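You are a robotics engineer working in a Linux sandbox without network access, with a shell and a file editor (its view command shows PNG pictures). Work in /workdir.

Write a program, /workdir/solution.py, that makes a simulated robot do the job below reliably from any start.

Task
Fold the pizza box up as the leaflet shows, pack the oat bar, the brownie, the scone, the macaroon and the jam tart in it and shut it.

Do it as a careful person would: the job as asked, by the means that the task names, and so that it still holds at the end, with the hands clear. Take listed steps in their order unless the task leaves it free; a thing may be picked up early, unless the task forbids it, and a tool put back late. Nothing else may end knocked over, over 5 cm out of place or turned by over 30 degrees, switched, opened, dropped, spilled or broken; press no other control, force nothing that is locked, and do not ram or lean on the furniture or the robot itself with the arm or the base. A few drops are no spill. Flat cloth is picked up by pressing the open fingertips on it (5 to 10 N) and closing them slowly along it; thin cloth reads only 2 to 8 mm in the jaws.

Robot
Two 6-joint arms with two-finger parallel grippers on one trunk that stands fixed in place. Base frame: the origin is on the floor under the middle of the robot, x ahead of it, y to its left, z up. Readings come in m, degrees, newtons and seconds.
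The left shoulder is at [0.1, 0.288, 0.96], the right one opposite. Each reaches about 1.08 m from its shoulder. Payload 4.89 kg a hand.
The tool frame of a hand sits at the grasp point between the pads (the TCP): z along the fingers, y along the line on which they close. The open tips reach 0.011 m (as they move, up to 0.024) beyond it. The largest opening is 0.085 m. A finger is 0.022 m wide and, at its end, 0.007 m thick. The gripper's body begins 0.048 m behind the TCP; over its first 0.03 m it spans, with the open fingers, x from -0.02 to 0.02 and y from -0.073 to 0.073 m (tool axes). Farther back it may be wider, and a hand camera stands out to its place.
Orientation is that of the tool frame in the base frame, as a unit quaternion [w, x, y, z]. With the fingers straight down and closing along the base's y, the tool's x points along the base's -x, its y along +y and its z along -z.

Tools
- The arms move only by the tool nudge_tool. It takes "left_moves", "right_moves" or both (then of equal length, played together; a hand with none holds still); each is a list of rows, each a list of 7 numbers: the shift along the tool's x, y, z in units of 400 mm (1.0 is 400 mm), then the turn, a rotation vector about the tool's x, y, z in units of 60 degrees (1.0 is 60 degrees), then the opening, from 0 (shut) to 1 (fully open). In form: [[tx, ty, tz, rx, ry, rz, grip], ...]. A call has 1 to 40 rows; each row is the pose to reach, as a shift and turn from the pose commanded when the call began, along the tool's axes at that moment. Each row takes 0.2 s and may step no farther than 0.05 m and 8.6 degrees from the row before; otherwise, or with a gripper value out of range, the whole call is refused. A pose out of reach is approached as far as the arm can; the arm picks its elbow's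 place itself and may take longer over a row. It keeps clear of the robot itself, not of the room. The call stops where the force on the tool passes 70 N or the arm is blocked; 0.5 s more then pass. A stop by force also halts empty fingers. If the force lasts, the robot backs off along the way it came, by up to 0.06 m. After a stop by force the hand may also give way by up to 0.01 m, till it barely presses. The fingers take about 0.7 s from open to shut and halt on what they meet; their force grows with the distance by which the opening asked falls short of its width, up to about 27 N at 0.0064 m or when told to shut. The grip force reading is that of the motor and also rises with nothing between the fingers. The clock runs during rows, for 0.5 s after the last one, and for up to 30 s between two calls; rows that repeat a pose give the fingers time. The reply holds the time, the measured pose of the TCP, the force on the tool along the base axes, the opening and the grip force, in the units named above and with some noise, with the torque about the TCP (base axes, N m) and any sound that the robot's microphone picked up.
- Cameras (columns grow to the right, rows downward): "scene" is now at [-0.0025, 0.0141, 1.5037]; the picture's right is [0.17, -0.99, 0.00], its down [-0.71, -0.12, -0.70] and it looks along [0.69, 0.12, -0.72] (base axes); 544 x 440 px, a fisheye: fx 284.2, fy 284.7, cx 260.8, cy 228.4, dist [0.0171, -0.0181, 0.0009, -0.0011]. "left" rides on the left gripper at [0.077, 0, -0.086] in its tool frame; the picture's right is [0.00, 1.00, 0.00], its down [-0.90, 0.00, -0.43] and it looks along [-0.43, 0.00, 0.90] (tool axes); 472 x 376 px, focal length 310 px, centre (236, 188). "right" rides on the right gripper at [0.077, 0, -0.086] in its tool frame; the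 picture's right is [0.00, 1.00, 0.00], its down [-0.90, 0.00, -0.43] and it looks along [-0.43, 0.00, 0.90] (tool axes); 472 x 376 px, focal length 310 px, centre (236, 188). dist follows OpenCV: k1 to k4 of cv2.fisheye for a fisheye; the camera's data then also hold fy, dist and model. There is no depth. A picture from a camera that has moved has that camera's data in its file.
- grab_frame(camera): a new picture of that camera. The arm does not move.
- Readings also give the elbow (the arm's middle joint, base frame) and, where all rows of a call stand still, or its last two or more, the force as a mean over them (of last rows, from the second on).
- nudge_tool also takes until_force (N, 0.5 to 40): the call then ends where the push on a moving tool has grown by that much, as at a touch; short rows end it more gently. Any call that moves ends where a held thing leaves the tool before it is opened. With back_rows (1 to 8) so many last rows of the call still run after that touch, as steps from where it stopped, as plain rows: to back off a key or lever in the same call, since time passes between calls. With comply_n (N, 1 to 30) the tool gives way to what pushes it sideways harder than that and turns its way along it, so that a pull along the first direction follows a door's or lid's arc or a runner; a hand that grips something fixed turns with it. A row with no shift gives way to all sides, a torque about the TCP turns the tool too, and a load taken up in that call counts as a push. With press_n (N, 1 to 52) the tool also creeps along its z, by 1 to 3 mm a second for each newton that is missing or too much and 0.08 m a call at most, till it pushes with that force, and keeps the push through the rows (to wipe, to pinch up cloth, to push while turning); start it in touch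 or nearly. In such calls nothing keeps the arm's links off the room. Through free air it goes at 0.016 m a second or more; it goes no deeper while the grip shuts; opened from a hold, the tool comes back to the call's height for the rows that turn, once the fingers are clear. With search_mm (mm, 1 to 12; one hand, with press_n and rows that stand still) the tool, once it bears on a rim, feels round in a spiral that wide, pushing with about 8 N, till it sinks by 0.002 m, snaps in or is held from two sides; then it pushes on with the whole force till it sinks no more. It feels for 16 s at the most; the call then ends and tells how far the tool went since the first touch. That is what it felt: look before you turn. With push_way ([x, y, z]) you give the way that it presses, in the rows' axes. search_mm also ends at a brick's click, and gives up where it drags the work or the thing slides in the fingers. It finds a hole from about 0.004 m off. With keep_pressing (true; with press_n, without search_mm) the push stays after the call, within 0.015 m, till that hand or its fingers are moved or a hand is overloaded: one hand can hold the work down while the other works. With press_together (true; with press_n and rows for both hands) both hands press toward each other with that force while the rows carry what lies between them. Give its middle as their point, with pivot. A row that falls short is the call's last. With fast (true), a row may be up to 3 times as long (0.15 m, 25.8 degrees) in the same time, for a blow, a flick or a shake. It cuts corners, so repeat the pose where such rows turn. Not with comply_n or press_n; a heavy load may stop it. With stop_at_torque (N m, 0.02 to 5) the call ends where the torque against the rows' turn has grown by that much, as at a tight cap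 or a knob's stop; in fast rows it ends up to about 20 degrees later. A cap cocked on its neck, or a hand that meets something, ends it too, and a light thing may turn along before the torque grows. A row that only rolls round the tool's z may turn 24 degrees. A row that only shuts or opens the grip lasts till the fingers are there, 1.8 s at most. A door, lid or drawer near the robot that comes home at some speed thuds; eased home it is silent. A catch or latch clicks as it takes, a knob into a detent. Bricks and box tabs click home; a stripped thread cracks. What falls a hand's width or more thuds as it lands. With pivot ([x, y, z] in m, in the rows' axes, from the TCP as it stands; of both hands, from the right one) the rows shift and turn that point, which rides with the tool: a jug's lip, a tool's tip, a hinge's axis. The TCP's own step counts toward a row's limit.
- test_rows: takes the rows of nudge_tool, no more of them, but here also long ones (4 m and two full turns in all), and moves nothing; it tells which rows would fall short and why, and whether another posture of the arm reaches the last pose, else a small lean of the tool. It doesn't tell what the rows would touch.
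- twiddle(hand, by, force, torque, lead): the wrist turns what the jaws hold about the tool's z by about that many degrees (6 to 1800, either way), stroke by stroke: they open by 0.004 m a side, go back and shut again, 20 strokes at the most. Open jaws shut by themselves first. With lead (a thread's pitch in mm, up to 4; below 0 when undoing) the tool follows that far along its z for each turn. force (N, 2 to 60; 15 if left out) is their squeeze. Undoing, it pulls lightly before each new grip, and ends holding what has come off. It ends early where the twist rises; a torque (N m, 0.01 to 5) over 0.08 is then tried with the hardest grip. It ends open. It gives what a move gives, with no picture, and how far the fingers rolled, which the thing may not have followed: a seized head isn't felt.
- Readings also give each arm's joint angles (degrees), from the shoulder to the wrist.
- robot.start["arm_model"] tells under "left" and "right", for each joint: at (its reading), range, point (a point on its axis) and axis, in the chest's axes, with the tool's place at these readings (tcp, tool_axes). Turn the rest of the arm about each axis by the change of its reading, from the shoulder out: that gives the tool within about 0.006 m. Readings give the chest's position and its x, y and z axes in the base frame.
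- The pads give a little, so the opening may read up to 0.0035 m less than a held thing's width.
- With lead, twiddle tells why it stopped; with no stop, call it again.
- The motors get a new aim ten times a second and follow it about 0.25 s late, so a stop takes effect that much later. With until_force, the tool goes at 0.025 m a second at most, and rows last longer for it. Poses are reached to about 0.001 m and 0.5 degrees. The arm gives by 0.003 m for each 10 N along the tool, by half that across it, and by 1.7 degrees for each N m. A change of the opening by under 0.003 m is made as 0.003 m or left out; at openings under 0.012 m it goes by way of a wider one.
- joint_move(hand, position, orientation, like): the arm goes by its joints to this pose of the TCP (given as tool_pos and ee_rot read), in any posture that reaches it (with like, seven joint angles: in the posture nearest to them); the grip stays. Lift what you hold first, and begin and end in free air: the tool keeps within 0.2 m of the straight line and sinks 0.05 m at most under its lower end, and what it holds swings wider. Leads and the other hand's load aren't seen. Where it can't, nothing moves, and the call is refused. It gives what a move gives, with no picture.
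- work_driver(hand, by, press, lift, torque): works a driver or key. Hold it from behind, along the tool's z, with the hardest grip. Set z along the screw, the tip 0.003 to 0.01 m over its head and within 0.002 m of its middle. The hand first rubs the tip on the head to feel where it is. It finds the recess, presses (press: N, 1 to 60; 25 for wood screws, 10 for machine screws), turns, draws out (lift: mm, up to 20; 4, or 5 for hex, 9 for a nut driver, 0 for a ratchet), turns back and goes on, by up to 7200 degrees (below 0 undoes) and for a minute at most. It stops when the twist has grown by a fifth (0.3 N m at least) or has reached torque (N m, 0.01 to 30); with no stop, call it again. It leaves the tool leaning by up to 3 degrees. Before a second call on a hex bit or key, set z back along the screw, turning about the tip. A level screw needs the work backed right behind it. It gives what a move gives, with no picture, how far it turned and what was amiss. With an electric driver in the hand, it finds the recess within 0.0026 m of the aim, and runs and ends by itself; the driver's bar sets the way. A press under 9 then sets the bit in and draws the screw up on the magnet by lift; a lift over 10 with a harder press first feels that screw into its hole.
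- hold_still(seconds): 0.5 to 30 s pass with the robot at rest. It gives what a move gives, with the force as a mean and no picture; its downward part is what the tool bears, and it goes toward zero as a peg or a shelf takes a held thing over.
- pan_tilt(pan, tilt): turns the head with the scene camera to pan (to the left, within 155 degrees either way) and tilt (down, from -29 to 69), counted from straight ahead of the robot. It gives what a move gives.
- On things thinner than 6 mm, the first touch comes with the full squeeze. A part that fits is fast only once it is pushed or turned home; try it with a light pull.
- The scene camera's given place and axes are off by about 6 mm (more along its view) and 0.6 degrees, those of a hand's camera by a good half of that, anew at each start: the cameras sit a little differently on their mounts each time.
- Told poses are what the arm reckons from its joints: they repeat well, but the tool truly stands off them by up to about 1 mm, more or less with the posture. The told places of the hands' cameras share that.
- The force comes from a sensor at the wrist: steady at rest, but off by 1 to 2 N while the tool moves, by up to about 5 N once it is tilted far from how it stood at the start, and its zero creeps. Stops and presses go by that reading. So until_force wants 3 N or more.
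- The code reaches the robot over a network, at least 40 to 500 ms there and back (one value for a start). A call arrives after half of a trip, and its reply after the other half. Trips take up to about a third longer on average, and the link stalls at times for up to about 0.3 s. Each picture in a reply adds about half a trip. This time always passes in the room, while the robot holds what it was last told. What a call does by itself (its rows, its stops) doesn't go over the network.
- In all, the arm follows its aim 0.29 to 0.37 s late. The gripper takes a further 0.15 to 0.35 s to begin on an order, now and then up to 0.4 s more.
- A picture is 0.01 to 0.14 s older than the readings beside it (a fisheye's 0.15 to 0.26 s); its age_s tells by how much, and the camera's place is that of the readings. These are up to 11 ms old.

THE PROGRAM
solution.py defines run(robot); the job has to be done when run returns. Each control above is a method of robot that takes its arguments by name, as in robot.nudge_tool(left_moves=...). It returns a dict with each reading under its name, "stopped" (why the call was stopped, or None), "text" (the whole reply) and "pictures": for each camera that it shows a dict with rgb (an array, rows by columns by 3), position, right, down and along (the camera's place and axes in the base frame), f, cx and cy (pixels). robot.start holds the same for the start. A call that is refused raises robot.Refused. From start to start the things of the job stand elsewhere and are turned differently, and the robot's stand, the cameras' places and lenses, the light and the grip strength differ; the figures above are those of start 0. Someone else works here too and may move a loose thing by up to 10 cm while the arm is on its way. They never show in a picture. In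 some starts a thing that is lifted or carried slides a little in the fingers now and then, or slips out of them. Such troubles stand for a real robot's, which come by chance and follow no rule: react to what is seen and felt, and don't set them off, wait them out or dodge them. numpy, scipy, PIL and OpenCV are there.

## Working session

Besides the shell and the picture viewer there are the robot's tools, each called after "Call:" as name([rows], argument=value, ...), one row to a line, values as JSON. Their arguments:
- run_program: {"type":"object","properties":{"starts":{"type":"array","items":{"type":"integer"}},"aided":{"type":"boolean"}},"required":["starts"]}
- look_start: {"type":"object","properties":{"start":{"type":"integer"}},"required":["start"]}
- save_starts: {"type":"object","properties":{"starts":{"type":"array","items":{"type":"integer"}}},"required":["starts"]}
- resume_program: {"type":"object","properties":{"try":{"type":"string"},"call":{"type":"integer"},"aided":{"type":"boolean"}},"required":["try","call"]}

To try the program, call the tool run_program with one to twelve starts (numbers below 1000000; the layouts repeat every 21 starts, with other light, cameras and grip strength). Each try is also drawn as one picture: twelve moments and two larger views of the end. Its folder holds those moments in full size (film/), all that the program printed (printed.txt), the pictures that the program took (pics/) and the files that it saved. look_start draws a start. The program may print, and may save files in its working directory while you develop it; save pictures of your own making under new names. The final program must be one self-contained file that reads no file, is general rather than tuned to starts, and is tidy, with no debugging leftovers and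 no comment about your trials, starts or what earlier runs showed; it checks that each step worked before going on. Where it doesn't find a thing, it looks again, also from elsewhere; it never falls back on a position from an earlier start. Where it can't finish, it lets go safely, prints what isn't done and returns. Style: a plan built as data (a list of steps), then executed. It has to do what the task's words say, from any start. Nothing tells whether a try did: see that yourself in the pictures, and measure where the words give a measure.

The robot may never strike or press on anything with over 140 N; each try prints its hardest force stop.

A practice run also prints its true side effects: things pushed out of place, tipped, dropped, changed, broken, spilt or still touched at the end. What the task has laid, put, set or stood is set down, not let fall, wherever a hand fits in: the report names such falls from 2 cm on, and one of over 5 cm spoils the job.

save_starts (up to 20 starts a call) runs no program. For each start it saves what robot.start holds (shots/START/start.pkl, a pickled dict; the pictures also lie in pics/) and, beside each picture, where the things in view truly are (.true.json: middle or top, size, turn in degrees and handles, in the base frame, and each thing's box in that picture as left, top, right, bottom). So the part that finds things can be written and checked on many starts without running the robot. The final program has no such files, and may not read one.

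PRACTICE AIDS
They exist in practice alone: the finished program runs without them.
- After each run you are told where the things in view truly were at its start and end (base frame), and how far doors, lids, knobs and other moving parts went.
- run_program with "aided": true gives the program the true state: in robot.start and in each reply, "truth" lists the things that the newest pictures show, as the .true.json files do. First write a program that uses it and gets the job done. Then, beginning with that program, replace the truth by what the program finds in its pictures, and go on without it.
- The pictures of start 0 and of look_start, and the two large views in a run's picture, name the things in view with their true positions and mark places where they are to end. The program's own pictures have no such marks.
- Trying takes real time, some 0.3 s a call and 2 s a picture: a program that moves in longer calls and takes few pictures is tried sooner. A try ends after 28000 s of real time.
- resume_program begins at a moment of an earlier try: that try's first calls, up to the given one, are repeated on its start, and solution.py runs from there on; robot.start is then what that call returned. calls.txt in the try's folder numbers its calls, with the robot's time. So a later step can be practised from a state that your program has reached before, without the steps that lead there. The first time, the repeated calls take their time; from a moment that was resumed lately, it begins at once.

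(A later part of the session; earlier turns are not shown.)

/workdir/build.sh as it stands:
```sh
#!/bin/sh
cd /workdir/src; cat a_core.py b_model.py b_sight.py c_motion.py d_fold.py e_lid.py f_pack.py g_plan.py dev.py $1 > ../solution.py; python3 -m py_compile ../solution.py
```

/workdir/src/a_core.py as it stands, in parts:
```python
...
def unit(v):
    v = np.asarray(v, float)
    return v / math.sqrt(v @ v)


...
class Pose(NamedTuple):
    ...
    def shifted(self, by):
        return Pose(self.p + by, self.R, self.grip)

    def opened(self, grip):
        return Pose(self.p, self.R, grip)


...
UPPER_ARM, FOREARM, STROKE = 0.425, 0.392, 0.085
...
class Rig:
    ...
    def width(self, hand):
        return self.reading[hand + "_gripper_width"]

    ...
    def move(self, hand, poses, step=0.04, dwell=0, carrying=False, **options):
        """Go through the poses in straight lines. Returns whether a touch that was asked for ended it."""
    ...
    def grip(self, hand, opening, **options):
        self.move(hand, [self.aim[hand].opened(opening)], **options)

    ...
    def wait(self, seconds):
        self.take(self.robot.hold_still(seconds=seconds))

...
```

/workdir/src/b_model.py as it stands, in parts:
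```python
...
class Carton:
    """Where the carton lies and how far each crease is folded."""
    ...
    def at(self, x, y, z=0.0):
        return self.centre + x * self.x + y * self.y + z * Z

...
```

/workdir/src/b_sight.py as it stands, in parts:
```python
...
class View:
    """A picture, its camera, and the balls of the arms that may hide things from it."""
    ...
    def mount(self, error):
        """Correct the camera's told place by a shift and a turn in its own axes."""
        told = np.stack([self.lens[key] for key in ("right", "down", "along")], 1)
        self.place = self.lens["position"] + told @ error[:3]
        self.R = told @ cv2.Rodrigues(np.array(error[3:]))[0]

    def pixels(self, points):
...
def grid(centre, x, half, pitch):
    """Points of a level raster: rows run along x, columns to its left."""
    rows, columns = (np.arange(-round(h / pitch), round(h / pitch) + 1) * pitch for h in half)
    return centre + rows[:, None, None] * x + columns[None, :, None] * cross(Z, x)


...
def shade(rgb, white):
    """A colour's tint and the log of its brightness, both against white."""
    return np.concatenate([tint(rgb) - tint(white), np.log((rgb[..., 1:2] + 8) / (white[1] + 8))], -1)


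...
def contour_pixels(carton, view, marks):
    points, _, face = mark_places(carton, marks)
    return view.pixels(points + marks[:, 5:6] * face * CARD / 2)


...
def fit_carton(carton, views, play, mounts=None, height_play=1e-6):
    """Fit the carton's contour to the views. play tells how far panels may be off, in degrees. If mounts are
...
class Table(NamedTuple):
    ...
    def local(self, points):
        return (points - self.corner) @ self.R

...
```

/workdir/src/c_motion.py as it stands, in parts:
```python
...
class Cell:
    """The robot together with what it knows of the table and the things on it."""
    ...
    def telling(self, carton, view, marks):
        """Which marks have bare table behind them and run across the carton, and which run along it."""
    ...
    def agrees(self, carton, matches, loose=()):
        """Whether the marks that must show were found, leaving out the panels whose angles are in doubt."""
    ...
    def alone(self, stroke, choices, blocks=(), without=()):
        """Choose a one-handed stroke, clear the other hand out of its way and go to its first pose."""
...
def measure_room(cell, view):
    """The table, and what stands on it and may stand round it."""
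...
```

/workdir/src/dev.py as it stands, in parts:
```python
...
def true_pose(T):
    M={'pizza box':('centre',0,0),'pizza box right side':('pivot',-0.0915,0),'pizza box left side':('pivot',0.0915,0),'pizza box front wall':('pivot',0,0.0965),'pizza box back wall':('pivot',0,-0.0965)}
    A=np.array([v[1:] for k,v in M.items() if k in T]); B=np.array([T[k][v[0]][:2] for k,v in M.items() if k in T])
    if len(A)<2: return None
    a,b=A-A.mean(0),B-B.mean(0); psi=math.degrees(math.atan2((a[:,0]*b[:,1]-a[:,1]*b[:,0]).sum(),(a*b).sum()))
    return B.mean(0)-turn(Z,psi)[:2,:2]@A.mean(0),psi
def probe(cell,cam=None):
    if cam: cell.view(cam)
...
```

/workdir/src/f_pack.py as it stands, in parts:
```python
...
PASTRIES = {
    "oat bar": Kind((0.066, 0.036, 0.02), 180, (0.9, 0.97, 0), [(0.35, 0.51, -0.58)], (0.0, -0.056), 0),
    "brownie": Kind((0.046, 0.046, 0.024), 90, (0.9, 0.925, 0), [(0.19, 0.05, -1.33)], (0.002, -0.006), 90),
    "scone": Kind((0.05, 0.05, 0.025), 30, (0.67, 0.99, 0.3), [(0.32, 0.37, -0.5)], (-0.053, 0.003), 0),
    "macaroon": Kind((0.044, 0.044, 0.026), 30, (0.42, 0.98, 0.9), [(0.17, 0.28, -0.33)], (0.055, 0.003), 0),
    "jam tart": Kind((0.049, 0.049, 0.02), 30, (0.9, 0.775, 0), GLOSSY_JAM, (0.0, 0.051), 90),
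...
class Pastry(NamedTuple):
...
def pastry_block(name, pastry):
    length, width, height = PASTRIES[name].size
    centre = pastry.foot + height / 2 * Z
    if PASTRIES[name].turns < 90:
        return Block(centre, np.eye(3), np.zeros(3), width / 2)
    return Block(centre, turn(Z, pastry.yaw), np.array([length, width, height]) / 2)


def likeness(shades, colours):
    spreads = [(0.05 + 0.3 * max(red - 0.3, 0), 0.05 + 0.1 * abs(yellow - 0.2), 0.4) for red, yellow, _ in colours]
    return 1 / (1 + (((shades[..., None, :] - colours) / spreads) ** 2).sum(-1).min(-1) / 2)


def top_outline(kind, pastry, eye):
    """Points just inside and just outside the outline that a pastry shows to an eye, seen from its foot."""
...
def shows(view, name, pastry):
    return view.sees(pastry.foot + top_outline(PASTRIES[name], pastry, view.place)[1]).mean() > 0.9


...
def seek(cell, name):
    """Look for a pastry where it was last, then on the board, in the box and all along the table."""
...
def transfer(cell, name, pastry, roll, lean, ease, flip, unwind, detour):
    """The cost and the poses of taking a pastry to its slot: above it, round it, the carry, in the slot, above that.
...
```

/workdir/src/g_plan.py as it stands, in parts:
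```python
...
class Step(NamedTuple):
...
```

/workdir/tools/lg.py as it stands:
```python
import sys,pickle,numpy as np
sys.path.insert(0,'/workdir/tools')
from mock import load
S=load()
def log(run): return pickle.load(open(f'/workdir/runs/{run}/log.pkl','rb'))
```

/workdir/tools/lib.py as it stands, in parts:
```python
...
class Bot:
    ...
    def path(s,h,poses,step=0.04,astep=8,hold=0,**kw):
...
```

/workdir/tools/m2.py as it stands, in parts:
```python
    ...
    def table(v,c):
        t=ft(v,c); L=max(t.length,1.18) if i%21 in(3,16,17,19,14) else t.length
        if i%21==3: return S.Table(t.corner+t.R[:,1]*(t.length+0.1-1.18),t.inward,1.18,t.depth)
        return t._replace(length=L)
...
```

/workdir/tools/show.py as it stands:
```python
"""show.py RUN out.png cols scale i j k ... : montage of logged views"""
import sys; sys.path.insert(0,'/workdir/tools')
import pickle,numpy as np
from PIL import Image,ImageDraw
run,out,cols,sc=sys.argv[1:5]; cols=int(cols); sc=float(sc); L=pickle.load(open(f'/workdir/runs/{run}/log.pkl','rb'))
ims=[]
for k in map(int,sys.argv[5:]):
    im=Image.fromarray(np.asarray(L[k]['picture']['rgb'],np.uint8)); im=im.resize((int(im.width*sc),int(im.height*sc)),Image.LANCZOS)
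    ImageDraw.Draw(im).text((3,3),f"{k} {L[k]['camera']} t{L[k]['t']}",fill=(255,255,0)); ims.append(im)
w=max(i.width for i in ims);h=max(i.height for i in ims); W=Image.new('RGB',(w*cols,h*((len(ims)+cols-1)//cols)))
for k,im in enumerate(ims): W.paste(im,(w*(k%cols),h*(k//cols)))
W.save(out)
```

```bash
cd /workdir && cat > tools/dent.py <<'E'
"""dent.py RUN...: apparent length/width of the pastries in the views from above"""
import sys,glob; sys.path.insert(0,'/workdir/tools')
from lg import *
def measure(v,white,n,p,yaw):
    k=S.PASTRIES[n]; best=(-1,)
    for y in ([yaw] if k.turns>=90 else range(0,180,20)):
      for a in np.arange(-10,3,1.):
        for b in (np.arange(-10,3,1.) if k.turns>=90 else (-1,0,1)):
            kk=k._replace(size=(k.size[0]+a/1000,k.size[1]+b/1000,k.size[2]))
            feet=S.grid(p,S.X,(0.003,0.003),0.001).reshape(-1,3)
            R=S.top_outline(kk,S.Pastry(p,y),v.place); m=R.mean(0); R=m+(R-m)*0.55
            i,o=(S.shade(v.at(v.pixels(feet[:,None]+r)),white) for r in R)
            st=np.linalg.norm((i-o)/(0.12,0.12,0.4),axis=-1); sc=(st/np.hypot(st,1)*np.sqrt(S.likeness(i,k.colours))).mean(1).max()
            if sc>best[0]: best=(sc,a,b)
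    return best
if __name__=='__main__':
  for run in sys.argv[2:]:
    L=log(run)
    for n in sys.argv[1].split(','):
        n=[k for k in S.PASTRIES if k.startswith(n)][0]; out=[]
        for i,e in enumerate(L):
            t=e['truth'].get(n)
            if not t or e['camera']=='scene': continue
            v=S.View(e['camera'],e['picture'],e['arms'],e['mount']); p=np.array([*t['centre'][:2],t['foot_top_z'][0]])
            if p[2]<0.756 and S.unit(v.place-p)[2]>0.97 and S.shows(v,n,S.Pastry(p,t['yaw'])) and sum(o[1]==('B' if p[2]>0.746 else 'c') for o in out)<int(__import__('os').environ.get('N',2)):
                white=np.median([S.View(x['camera'],x['picture'],x['arms'],x['mount']).white() for x in L if x['camera']==e['camera']][:8],0)
                out.append((i,'B' if p[2]>0.746 else 'c',*map(int,measure(v,white,n,p,t['yaw'])[1:])))
        print(run,n,out)
E
time python3 tools/dent.py bro,sco,oat 042_start10 042_start20 047_start2 047_start3 047_start4 047_start5
```

```text
042_start10 brownie [(50, 'B', 2, -1), (55, 'c', -1, -2)]
042_start10 scone [(43, 'B', -2, 1), (57, 'B', -2, -1), (66, 'c', 2, 0), (70, 'c', 2, -1)]
042_start10 oat bar [(48, 'c', 0, 0)]
042_start20 brownie [(51, 'B', -1, -1), (56, 'c', -4, -1), (81, 'c', -3, 0)]
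042_start20 scone [(44, 'B', -2, 0), (58, 'B', -3, 0), (62, 'c', -3, 0), (63, 'c', -2, 0)]
042_start20 oat bar [(49, 'c', 1, -1), (56, 'c', 1, -1)]
047_start2 brownie [(16, 'B', -3, -1), (20, 'c', -2, 0), (21, 'c', -1, 1)]
047_start2 scone [(23, 'B', -2, 0), (28, 'c', -3, 0), (35, 'c', -3, 0)]
047_start2 oat bar [(14, 'c', 1, -1), (20, 'c', 0, -1)]
047_start3 brownie [(16, 'B', -2, -1), (20, 'c', -7, 0), (21, 'c', -7, 1)]
047_start3 scone [(49, 'B', -3, 0)]
047_start3 oat bar [(14, 'c', 1, -1), (24, 'c', 1, -1)]
047_start4 brownie [(20, 'c', -2, 1), (21, 'c', -1, 0)]
047_start4 scone [(9, 'B', -2, 0), (23, 'B', -2, 1), (28, 'c', -2, -1), (43, 'c', -2, -1)]
047_start4 oat bar [(9, 'B', -1, -1), (10, 'B', 0, -2), (14, 'c', 0, -1), (18, 'c', -1, -1)]
047_start5 brownie [(22, 'c', -1, 1), (23, 'c', 1, 0)]
047_start5 scone [(9, 'B', -2, 0), (25, 'B', -2, -1), (30, 'c', -3, 0), (38, 'c', -2, 0)]
047_start5 oat bar [(14, 'c', 1, -1), (38, 'c', 0, -1)]
real	0m13.888s
user	0m13.482s
sys	0m0.600s
```

```bash
cd /workdir && cat tools/resume.py; cat > src/exp.py <<'E'
ATTEMPTS=1
def griptest(cell,name):
    rig,kind=cell.rig,PASTRIES[name]
    for total in (4.5,6.2,6.2,7.7):
        pastry=seek(cell,name)
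        others=[pastry_block(o,f) for o,f in cell.pastries.items() if o!=name]
        def stroke(_,*choice):
            c,p=transfer(cell,name,pastry,*choice); return c,p[:3]
        hand,choice,_,poses=cell.alone(stroke,[range(0,360,min(kind.turns,90)),(0,-12,12,-24,24),(0,),(1,),(0,),(0,)],others,without=['board'])
        above,take,up=poses; rig.move(hand,[take],step=0.01); out=[]; n0=len(TRACE)
        def forces():
            f=[]
            for _ in range(3): rig.wait(0.5); f.append(rig.reading[hand+'_finger_force'])
            out.append((round(rig.width(hand)*1000,1),*f))
        for s in (total-6.2,total-3.1,total): rig.grip(hand,up.grip-s/1000/STROKE,dwell=2)
        forces(); g=rig.aim[hand].grip; lift=take.shifted(0.012*Z).opened(g); y=take.R[:,1]
        rig.move(hand,[lift,*[lift.shifted(0.02*s*y) for s in (1,-1,1,-1,1,-1,0)]],step=0.02); forces(); probe(cell,hand)
        rig.move(hand,[take.opened(g)],step=0.004); rig.grip(hand,take.grip,dwell=2); rig.move(hand,[above],step=0.02)
        print(name,total,out,'LEFT',[l.split()[3][:8] for l in TRACE[n0:] if 'left the tool' in l])
    seek(cell,name)
PLAN=[PLAN[0]]+[Step(s.says,griptest,s.arguments) for s in PLAN if s.action is pack and s.arguments[0] in ('brownie','scone','jam tart')]
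E
python3 - <<'E'
import sys; sys.path.insert(0,'/workdir/tools')
from lg import *
L=log('047_start6'); print(len(L))
E
python3 tools/show.py 047_start6 view/a.png 4 0.9 0 1 2 3 4 5 6 7; cat runs/047_start6/trace.txt | cut -c1-230
```

```text
"""resume.py RUN 'step prefix' ['last step prefix'] [extra.py]: builds solution.py that goes on from that step."""
import sys,os,pickle,base64,subprocess
sys.path.insert(0,'/workdir/tools'); os.chdir('/workdir'); subprocess.run('./build.sh')
from lg import *
run,pre=sys.argv[1:3]; last=sys.argv[3] if len(sys.argv)>3 else ''
name=lambda p:[s.says for s in S.PLAN if s.says.startswith(p)][0]
f=f'runs/{run}/snaps.pkl'
if os.path.exists(f):
    d=[v for k,v in pickle.load(open(f,'rb')).items() if k.startswith(pre)][0]
else:
    L=log(run); k=[i for i,e in enumerate(L) if e['step'].startswith(pre)][0]; e=L[k]
    calls=[l.split() for l in open(f'runs/{run}/calls.txt')]; grabs=[int(c[0]) for c in calls if c[-1]=='grab_frame']
    d=dict(carton=e['carton'],table=e['table'],fixtures=e['fixtures'],pastries=e['pastries'],mounts={x['camera']:x['mount'] for x in L},call=grabs[k-1]-1 if k>8 else 26,
           lens={x['camera']:{a:b for a,b in x['picture'].items() if a!='rgb'} for x in L})
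d['step']=name(os.environ.get('AS',pre))
open('src/res.py','w').write(f"import pickle,base64\nRESUME=pickle.loads(base64.b64decode({base64.b64encode(pickle.dumps(d))!r}))\nONLY={last and name(last)!r}\n"+(open(sys.argv[4]).read() if len(sys.argv)>4 else ''))
subprocess.run(['./build.sh','res.py']); print('try',run,'call',d['call'])
8
== find the blank
1 2.2 left survey n7  p[0.5629, 0.4524, 1.2399] F[0.2, 0.0, -0.5] w0.0852 g0.1 oF[0.0, 0.0, -0.0]  
2 4.0 right survey n5  p[0.556, -0.0735, 1.2406] F[0.0, -0.1, 0.0] w0.0852 g0.1 oF[0.0, 0.0, 0.0]  
3 5.6 pan_tilt head_view<survey
4 6.9 hold_still wait<head_view<survey
5  grab_frame _view<head_view<survey
6 9.0 pan_tilt head_view<survey
7 10.4 hold_still wait<head_view<survey
8  grab_frame _view<head_view<survey
9 15.2 left join<travel<survey n15  p[0.729, 0.0621, 0.9515] F[0.1, 0.2, 0.6] w0.0852 g0.0 oF[-0.0, -0.0, -0.0]  
10  grab_frame _view<survey
11 20.8 left join<travel<survey n22  p[0.7922, 0.0673, 0.9582] F[-0.5, 1.0, -0.3] w0.0852 g0.0 oF[0.0, -0.0, -0.0]  
12  grab_frame _view<survey
13 29.3 left join<travel<survey n36  p[0.7561, -0.0252, 0.9513] F[0.1, 0.2, 0.3] w0.0852 g0.0 oF[-0.0, 0.0, -0.0]  
14  grab_frame _view<survey
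15 33.9 left park<make_way<survey n16  p[0.4394, 0.4205, 1.0394] F[0.2, -0.3, -0.3] w0.0852 g0.1 oF[0.0, -0.0, -0.0]  
16 36.9 right join<travel<survey n11  p[0.7301, 0.0637, 0.9522] F[0.0, -0.1, 0.4] w0.0852 g0.1 oF[0.0, 0.0, -0.0]  
17  grab_frame _view<survey
18 44.4 right join<travel<survey n31  p[0.7953, -0.0034, 0.9578] F[-0.4, -0.5, -0.3] w0.0852 g0.0 oF[1.0, -0.0, -0.0]  
19  grab_frame _view<survey
20 49.2 right join<travel<survey n18  p[0.757, -0.026, 0.9517] F[0.1, -0.4, 0.2] w0.0852 g0.0 oF[0.0, 0.0, -0.0]  
21  grab_frame _view<survey
22 52.1 left survey n5  p[0.4397, 0.4204, 1.24] F[0.2, 0.2, -0.7] w0.0852 g0.1 oF[0.0, -0.0, 0.0]  
23 54.3 right survey n8  p[0.7563, -0.0276, 1.1611] F[0.4, -0.4, -0.5] w0.0852 g0.1 oF[0.0, 0.0, -1.0]  ['right hand out of reach, approached as far as the arm can: row 6 (row 6: joint 3 at its end (1 is at the shoulder); short by
24 55.4 left survey n1  p[0.4396, 0.4203, 1.2401] F[0.2, 0.4, -0.8] w0.0852 g0.1 oF[0.0, 0.0, -0.0]  
25 56.4 right survey n2  p[0.7556, -0.028, 1.1635] F[0.1, -0.1, -0.8] w0.0852 g0.1 oF[0.0, 0.0, -1.0]  ['right hand out of reach, approached as far as the arm can: row 1 (row 1: joint 3 at its end (1 is at the shoulder); short by 
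```

View /workdir/view/a.png

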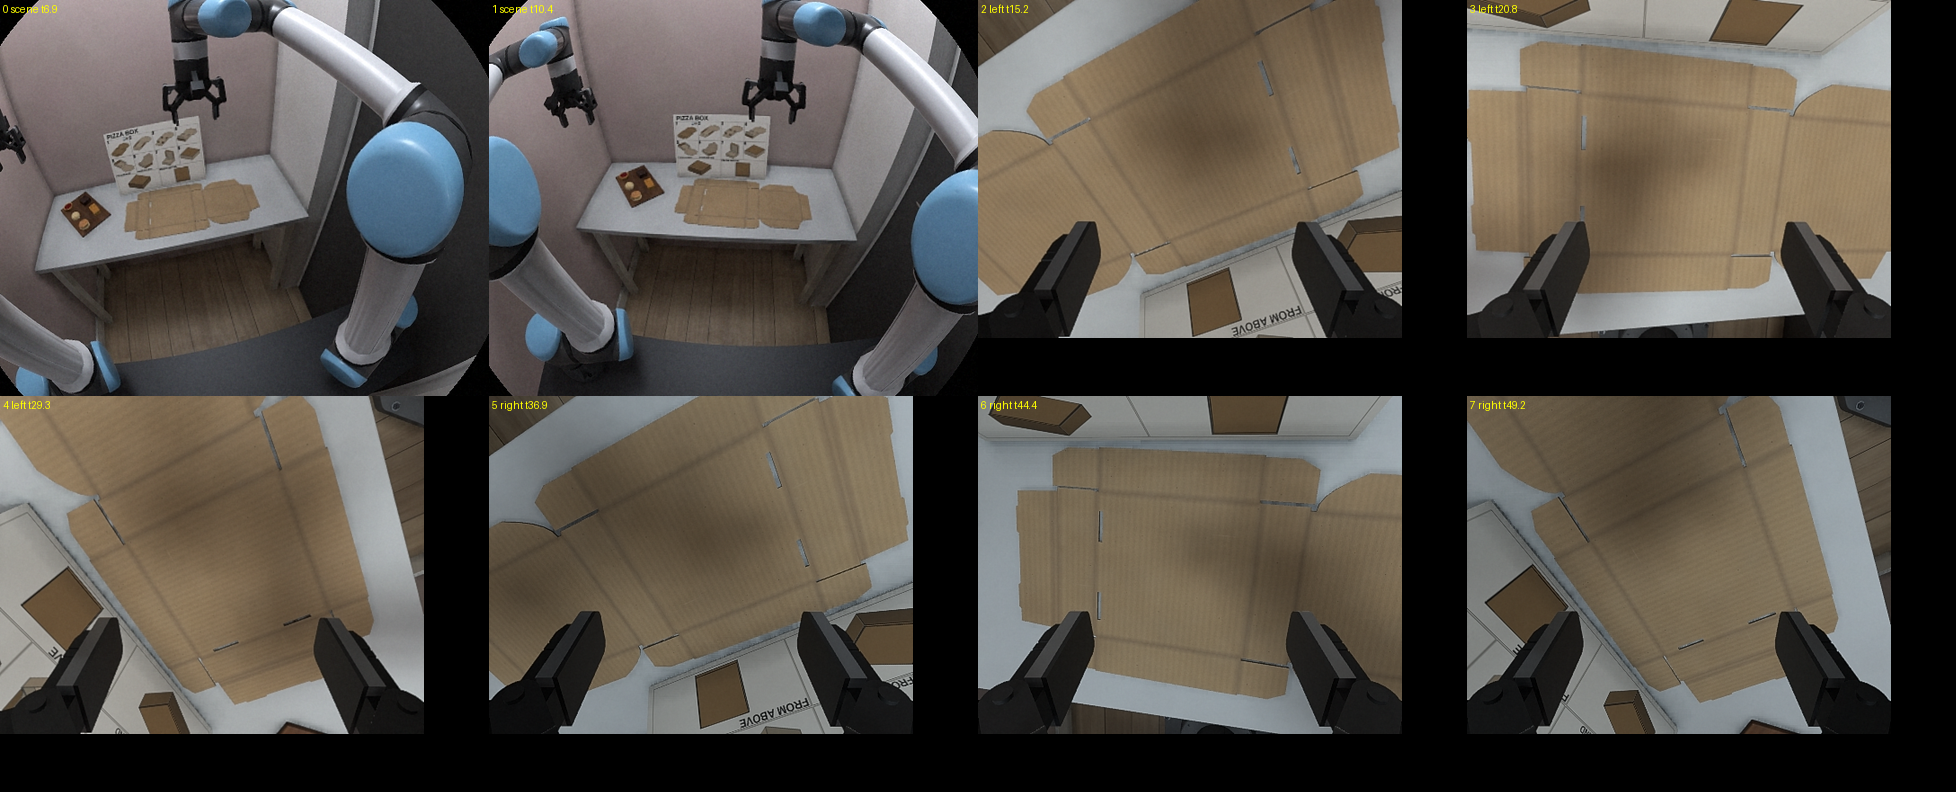

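```bash
cd /workdir && cat > tools/s1.py <<'E'
"""s1.py RUN: replays the survey's fit and draws the marks"""
import sys; sys.path.insert(0,'/workdir/tools')
from lg import *
from PIL import Image,ImageDraw
L=[e for e in log(sys.argv[1]) if e['step'].startswith('find')]; k=[i for i,e in enumerate(L) if e['camera']!='scene'][0]
V=[S.View(e['camera'],e['picture'],e['arms'],np.zeros(6)) for e in L[k-1:k+6]]
cell=S.Cell.__new__(S.Cell); cell.mounts={c:np.zeros(6) for c in('left','right','scene')}; cell.carton=S.Carton(*L[k]['carton'])
cell.carton,matches=S.fit_carton(cell.carton,V,{},cell.mounts,height_play=0.01); S.measure_room(cell,V[0]); print(cell.carton.centre,cell.carton.yaw,cell.table,cell.table.local(cell.fixtures['leaflet'].centre),cell.fixtures['leaflet'].half)
W=Image.new('RGB',(472*3,376*2))
for i,(v,m,h) in enumerate(matches[1:]):
    a,b=cell.telling(cell.carton,v,m); print(i,h[a].sum(),a.sum(),h[b].sum(),b.sum(),cell.agrees(cell.carton,[(v,m,h)]))
    im=Image.fromarray(np.asarray(v.lens['rgb'],np.uint8)); d=ImageDraw.Draw(im)
    for q,hh,t in zip(S.contour_pixels(cell.carton,v,m),h,a|b): d.ellipse([q[0]-1,q[1]-1,q[0]+1,q[1]+1],fill=(0,255,0) if hh else (255,0,0) if t else (0,0,255))
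    W.paste(im,(472*(i%3),376*(i//3)))
W.save('/workdir/view/a.png')
E
./build.sh; python3 tools/s1.py 047_start6
```

```text
[0.77522672 0.05515523 0.74236894] -2.431188840148407 Table(corner=array([ 0.58107871, -0.49058641,  0.74236894]), inward=array([ 0.99999574,  0.00291965, -0.        ]), length=np.float64(1.172), depth=np.float64(0.46760748955853637)) [0.40445942 0.5775     0.16      ] [0.06314807 0.2425     0.16      ]
0 27 43 58 64 True
1 28 46 61 74 True
2 29 36 69 70 True
3 30 40 57 60 True
4 30 43 1 63 False
5 26 35 59 68 True
```

View /workdir/view/a.png

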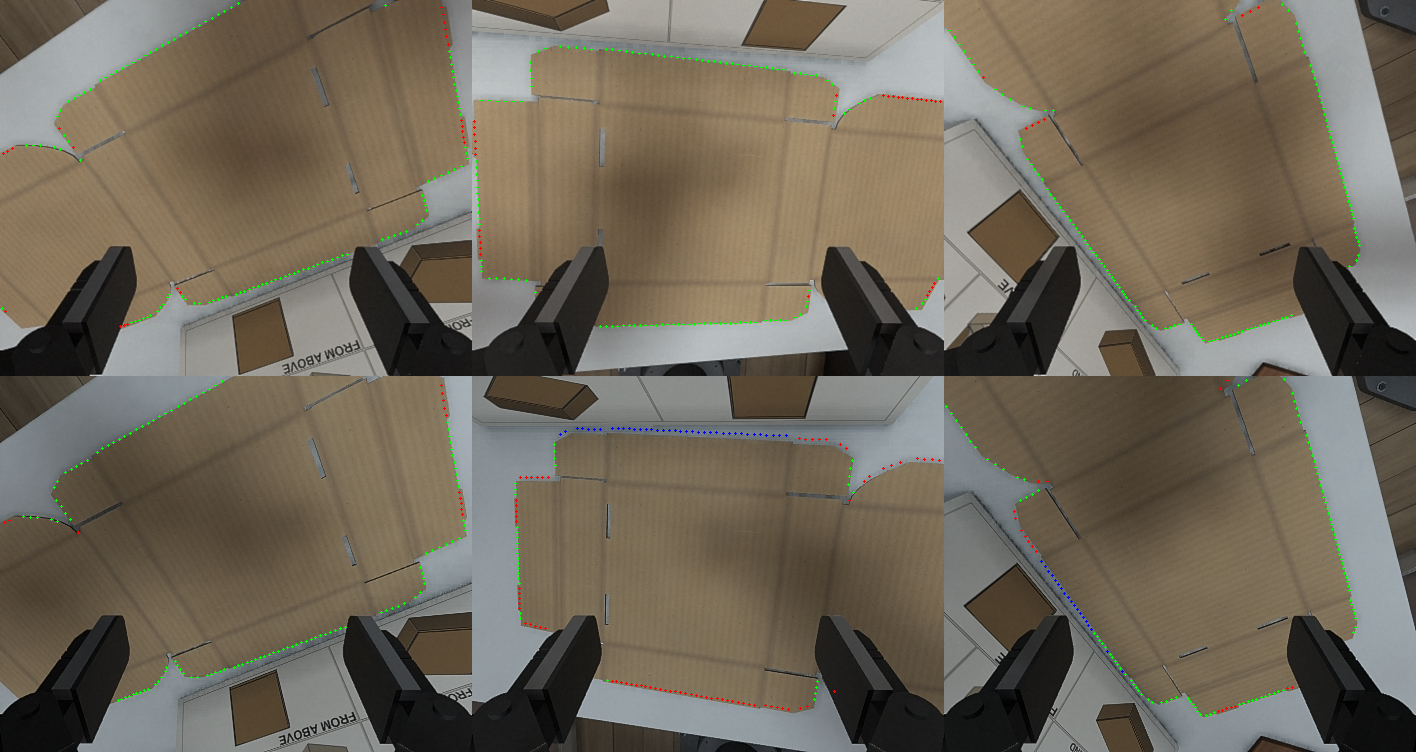

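```bash
cd /workdir && cat >> tools/s1.py <<'E'
print({k:(v*1000).round(1) for k,v in cell.mounts.items()})
tp=S.true_pose(L[k-1]['truth']); true=S.Carton([*tp[0],0.74],tp[1]); print('true',tp)
for v in V[1:]:
    v.mount(np.zeros(6)); c,m=S.fit_carton(true,[v],{}); print(v.name,v.lens['age_s'],(v.R.T@(c.centre-true.centre)*1000).round(1),round(c.yaw-true.yaw,2),m[0][2].mean().round(2))
E
python3 tools/s1.py 047_start6 | tail -9;  python3 tools/s1.py 047_start5 | tail -9
```

```text
[0.77522672 0.05515523 0.74236894] -2.431188840148407 Table(corner=array([ 0.58107871, -0.49058641,  0.74236894]), inward=array([ 0.99999574,  0.00291965, -0.        ]), length=np.float64(1.172), depth=np.float64(0.46760748955853637)) [0.40445942 0.5775     0.16      ] [0.06314807 0.2425     0.16      ]
0 27 43 58 64 True
1 28 46 61 74 True
2 29 36 69 70 True
3 30 40 57 60 True
4 30 43 1 63 False
5 26 35 59 68 True
{'left': array([-1.7, -2.6, -2. , -2.5, -4.3, -1.5]), 'right': array([-0.9,  2.5,  0.9,  1.9,  1.7, -1.2]), 'scene': array([-1.3,  6.5, -3.3, -1.1, -1.3,  6.4])}
[0.78599826 0.03583709 0.74020056] 5.192986010666821 Table(corner=array([ 0.6285805 , -0.54162004,  0.74020056]), inward=array([ 0.9999902 ,  0.00442778, -0.        ]), length=np.float64(1.184), depth=np.float64(0.47334881456489086)) [0.40834881 0.5725     0.16      ] [0.065  0.2425 0.16  ]
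0 22 41 92 93 True
1 25 44 97 104 True
2 39 48 88 88 True
3 32 46 85 89 True
4 37 48 43 87 True
5 22 31 69 88 True
{'left': array([ 0.7,  0.4,  6.8,  2.5,  3.2, -5.9]), 'right': array([ 1.6,  3.8, -6.6, -6.1,  3. ,  6.4]), 'scene': array([ 1.6,  5.5,  0.9, -3.4,  2.2,  0.4])}Traceback (most recent call last):
  File "/workdir/tools/s1.py", line 17, in <module>
    tp=S.true_pose(L[k-1]['truth']); true=S.Carton([*tp[0],0.74],tp[1]); print('true',tp)
                                                     ~~^^^
TypeError: 'NoneType' object is not subscriptable
Traceback (most recent call last):
  File "/workdir/tools/s1.py", line 17, in <module>
    tp=S.true_pose(L[k-1]['truth']); true=S.Carton([*tp[0],0.74],tp[1]); print('true',tp)
                                                     ~~^^^
TypeError: 'NoneType' object is not subscriptable
```

```bash
cd /workdir && sed -i "s/tp=S.true_pose(L\[k-1\]\['truth'\])/tp=S.true_pose({a:b for e in L for a,b in e['truth'].items()})/" tools/s1.py; for r in 047_start6 047_start5 047_start2 047_start4; do python3 tools/s1.py $r | tail -7; done
```

```text
true (array([0.774 , 0.0548]), -2.441235909050958)
left 0.108 [5.7 2.8 1.3] -0.08 0.72
left 0.137 [2.7 0.5 0.5] 0.02 0.74
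left 0.125 [2.6 3.5 1.7] -0.06 0.84
right 0.111 [ 2.1 -1.3 -0.6] -0.24 0.76
right 0.118 [-2.8  0.4  0.5] -0.21 0.82
right 0.113 [1.6 1.6 0.8] -0.13 0.87
true (array([0.7854, 0.035 ]), 5.029911764988968)
left 0.109 [ 3.7 -1.9 -0.9] -0.26 0.44
left 0.111 [-5.  -4.9 -2.3] -0.07 0.45
left 0.12 [-5.1  6.2  3. ] -0.22 0.53
right 0.1 [-5.6 -1.1 -0.5] 0.4 0.37
right 0.114 [-2.5 -1.6  0.2] 0.4 0.46
right 0.113 [ 1.4 -9.5 -4.6] 0.42 0.53
true (array([0.767 , 0.0784]), -9.03306002169974)
left 0.03 [ 1.8 -1.9 -0.9] 0.04 0.66
left 0.051 [ 2.  -1.8  0. ] 0.04 0.66
left 0.037 [ 2.7 -2.5 -1.2] 0.05 0.7
right 0.029 [-0.8  1.6  0.7] -0.1 0.61
right 0.021 [0.1 3.9 0.7] 0.1 0.61
right 0.034 [0.6 2.  1. ] 0.25 0.71
true (array([0.7924, 0.0044]), -6.748878595358653)
left 0.108 [-4.2 -8.5 -4. ] 0.18 0.48
left 0.108 [-0.7 -2.9 -0.6] 0.21 0.58
left 0.108 [-4.7 -7.6 -3.7] -0.21 0.51
right 0.091 [ 4.8 -5.2 -2.5] -0.43 0.53
right 0.104 [-2.9 -8.6 -1. ] 0.28 0.49
right 0.097 [ 2.8 -2.5 -1.2] 0.18 0.47/workdir/solution.py:616: RuntimeWarning: divide by zero encountered in divide
  fall = (brown[:, 3:-7] - brown[:, 7:-3]) / (brown[inner] + 10)
/workdir/solution.py:617: RuntimeWarning: invalid value encountered in multiply
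  best = (fall * likely * (1 - 0.3 * np.abs(steps[5:-5]) / reach)).argmax(1)
```

```bash
cd /workdir && ls -la . src tools && wc -l src/*.py && cat build.sh
```

```text
.:
total 148
drwxr-xr-x 10 agent agent   4096 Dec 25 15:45 .
drwxr-xr-x 22 root  root    4096 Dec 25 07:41 ..
drwxr-xr-x  2 agent agent   4096 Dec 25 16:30 __pycache__
-rwxr-xr-x  1 agent agent    179 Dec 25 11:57 build.sh
drwxr-xr-x  2 agent agent   4096 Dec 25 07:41 pics
drwxr-xr-x 54 agent agent   4096 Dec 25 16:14 runs
drwxr-xr-x 42 agent agent   4096 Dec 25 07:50 shots
-rw-r--r--  1 agent agent 102880 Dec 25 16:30 solution.py
drwxr-xr-x  2 agent agent   4096 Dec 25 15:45 src
drwxr-xr-x  3 agent agent   4096 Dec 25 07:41 start0
drwxr-xr-x  2 agent agent   4096 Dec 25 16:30 tools
drwxr-xr-x  2 agent agent   4096 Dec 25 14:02 view

src:
total 136
drwxr-xr-x  2 agent agent  4096 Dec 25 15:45 .
drwxr-xr-x 10 agent agent  4096 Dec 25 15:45 ..
-rw-r--r--  1 agent agent 12476 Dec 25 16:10 a_core.py
-rw-r--r--  1 agent agent  4956 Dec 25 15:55 b_model.py
-rw-r--r--  1 agent agent 15685 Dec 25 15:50 b_sight.py
-rw-r--r--  1 agent agent 23876 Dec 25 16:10 c_motion.py
-rw-r--r--  1 agent agent 14058 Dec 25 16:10 d_fold.py
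-rw-r--r--  1 agent agent  6196 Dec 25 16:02 dev.py
-rw-r--r--  1 agent agent 10085 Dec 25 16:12 e_lid.py
-rw-r--r--  1 agent agent  1415 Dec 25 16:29 exp.py
-rw-r--r--  1 agent agent 12115 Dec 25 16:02 f_pack.py
-rw-r--r--  1 agent agent  3433 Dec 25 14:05 g_plan.py
-rw-r--r--  1 agent agent  7838 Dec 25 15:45 res.py

tools:
total 112
drwxr-xr-x  2 agent agent 4096 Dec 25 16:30 .
drwxr-xr-x 10 agent agent 4096 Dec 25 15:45 ..
-rwxr-xr-x  1 agent agent  209 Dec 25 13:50 all.sh
-rw-r--r--  1 agent agent 2747 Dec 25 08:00 base.py
-rw-r--r--  1 agent agent 1150 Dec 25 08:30 cam.py
-rw-r--r--  1 agent agent 1739 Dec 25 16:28 dent.py
-rw-r--r--  1 agent agent 1071 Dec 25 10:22 e1.py
-rw-r--r--  1 agent agent 3609 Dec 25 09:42 kin.py
-rw-r--r--  1 agent agent  173 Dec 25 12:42 lg.py
-rw-r--r--  1 agent agent 9590 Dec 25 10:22 lib.py
-rw-r--r--  1 agent agent  655 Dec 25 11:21 m1.py
-rw-r--r--  1 agent agent 4520 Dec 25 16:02 m2.py
-rw-r--r--  1 agent agent 2028 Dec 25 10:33 mock.py
-rw-r--r--  1 agent agent  739 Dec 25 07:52 mont.py
-rw-r--r--  1 agent agent 1235 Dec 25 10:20 ortho1.py
-rw-r--r--  1 agent agent 2269 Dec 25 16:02 p1.py
-rw-r--r--  1 agent agent 1394 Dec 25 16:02 p2.py
-rw-r--r--  1 agent agent 1006 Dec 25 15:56 p3.py
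-rw-r--r--  1 agent agent  882 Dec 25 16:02 pdata.py
-rw-r--r--  1 agent agent 1325 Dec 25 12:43 resume.py
-rw-r--r--  1 agent agent 1609 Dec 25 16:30 s1.py
-rw-r--r--  1 agent agent  766 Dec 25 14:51 show.py
-rw-r--r--  1 agent agent  325 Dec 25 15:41 sub.py
-rw-r--r--  1 agent agent  505 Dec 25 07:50 sum.py
-rw-r--r--  1 agent agent 2006 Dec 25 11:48 v1.py
   325 src/a_core.py
   116 src/b_model.py
   314 src/b_sight.py
   477 src/c_motion.py
   276 src/d_fold.py
    91 src/dev.py
   192 src/e_lid.py
    21 src/exp.py
   227 src/f_pack.py
    76 src/g_plan.py
    29 src/res.py
  2144 total
#!/bin/sh
cd /workdir/src; cat a_core.py b_model.py b_sight.py c_motion.py d_fold.py e_lid.py f_pack.py g_plan.py dev.py $1 > ../solution.py; python3 -m py_compile ../solution.py
```

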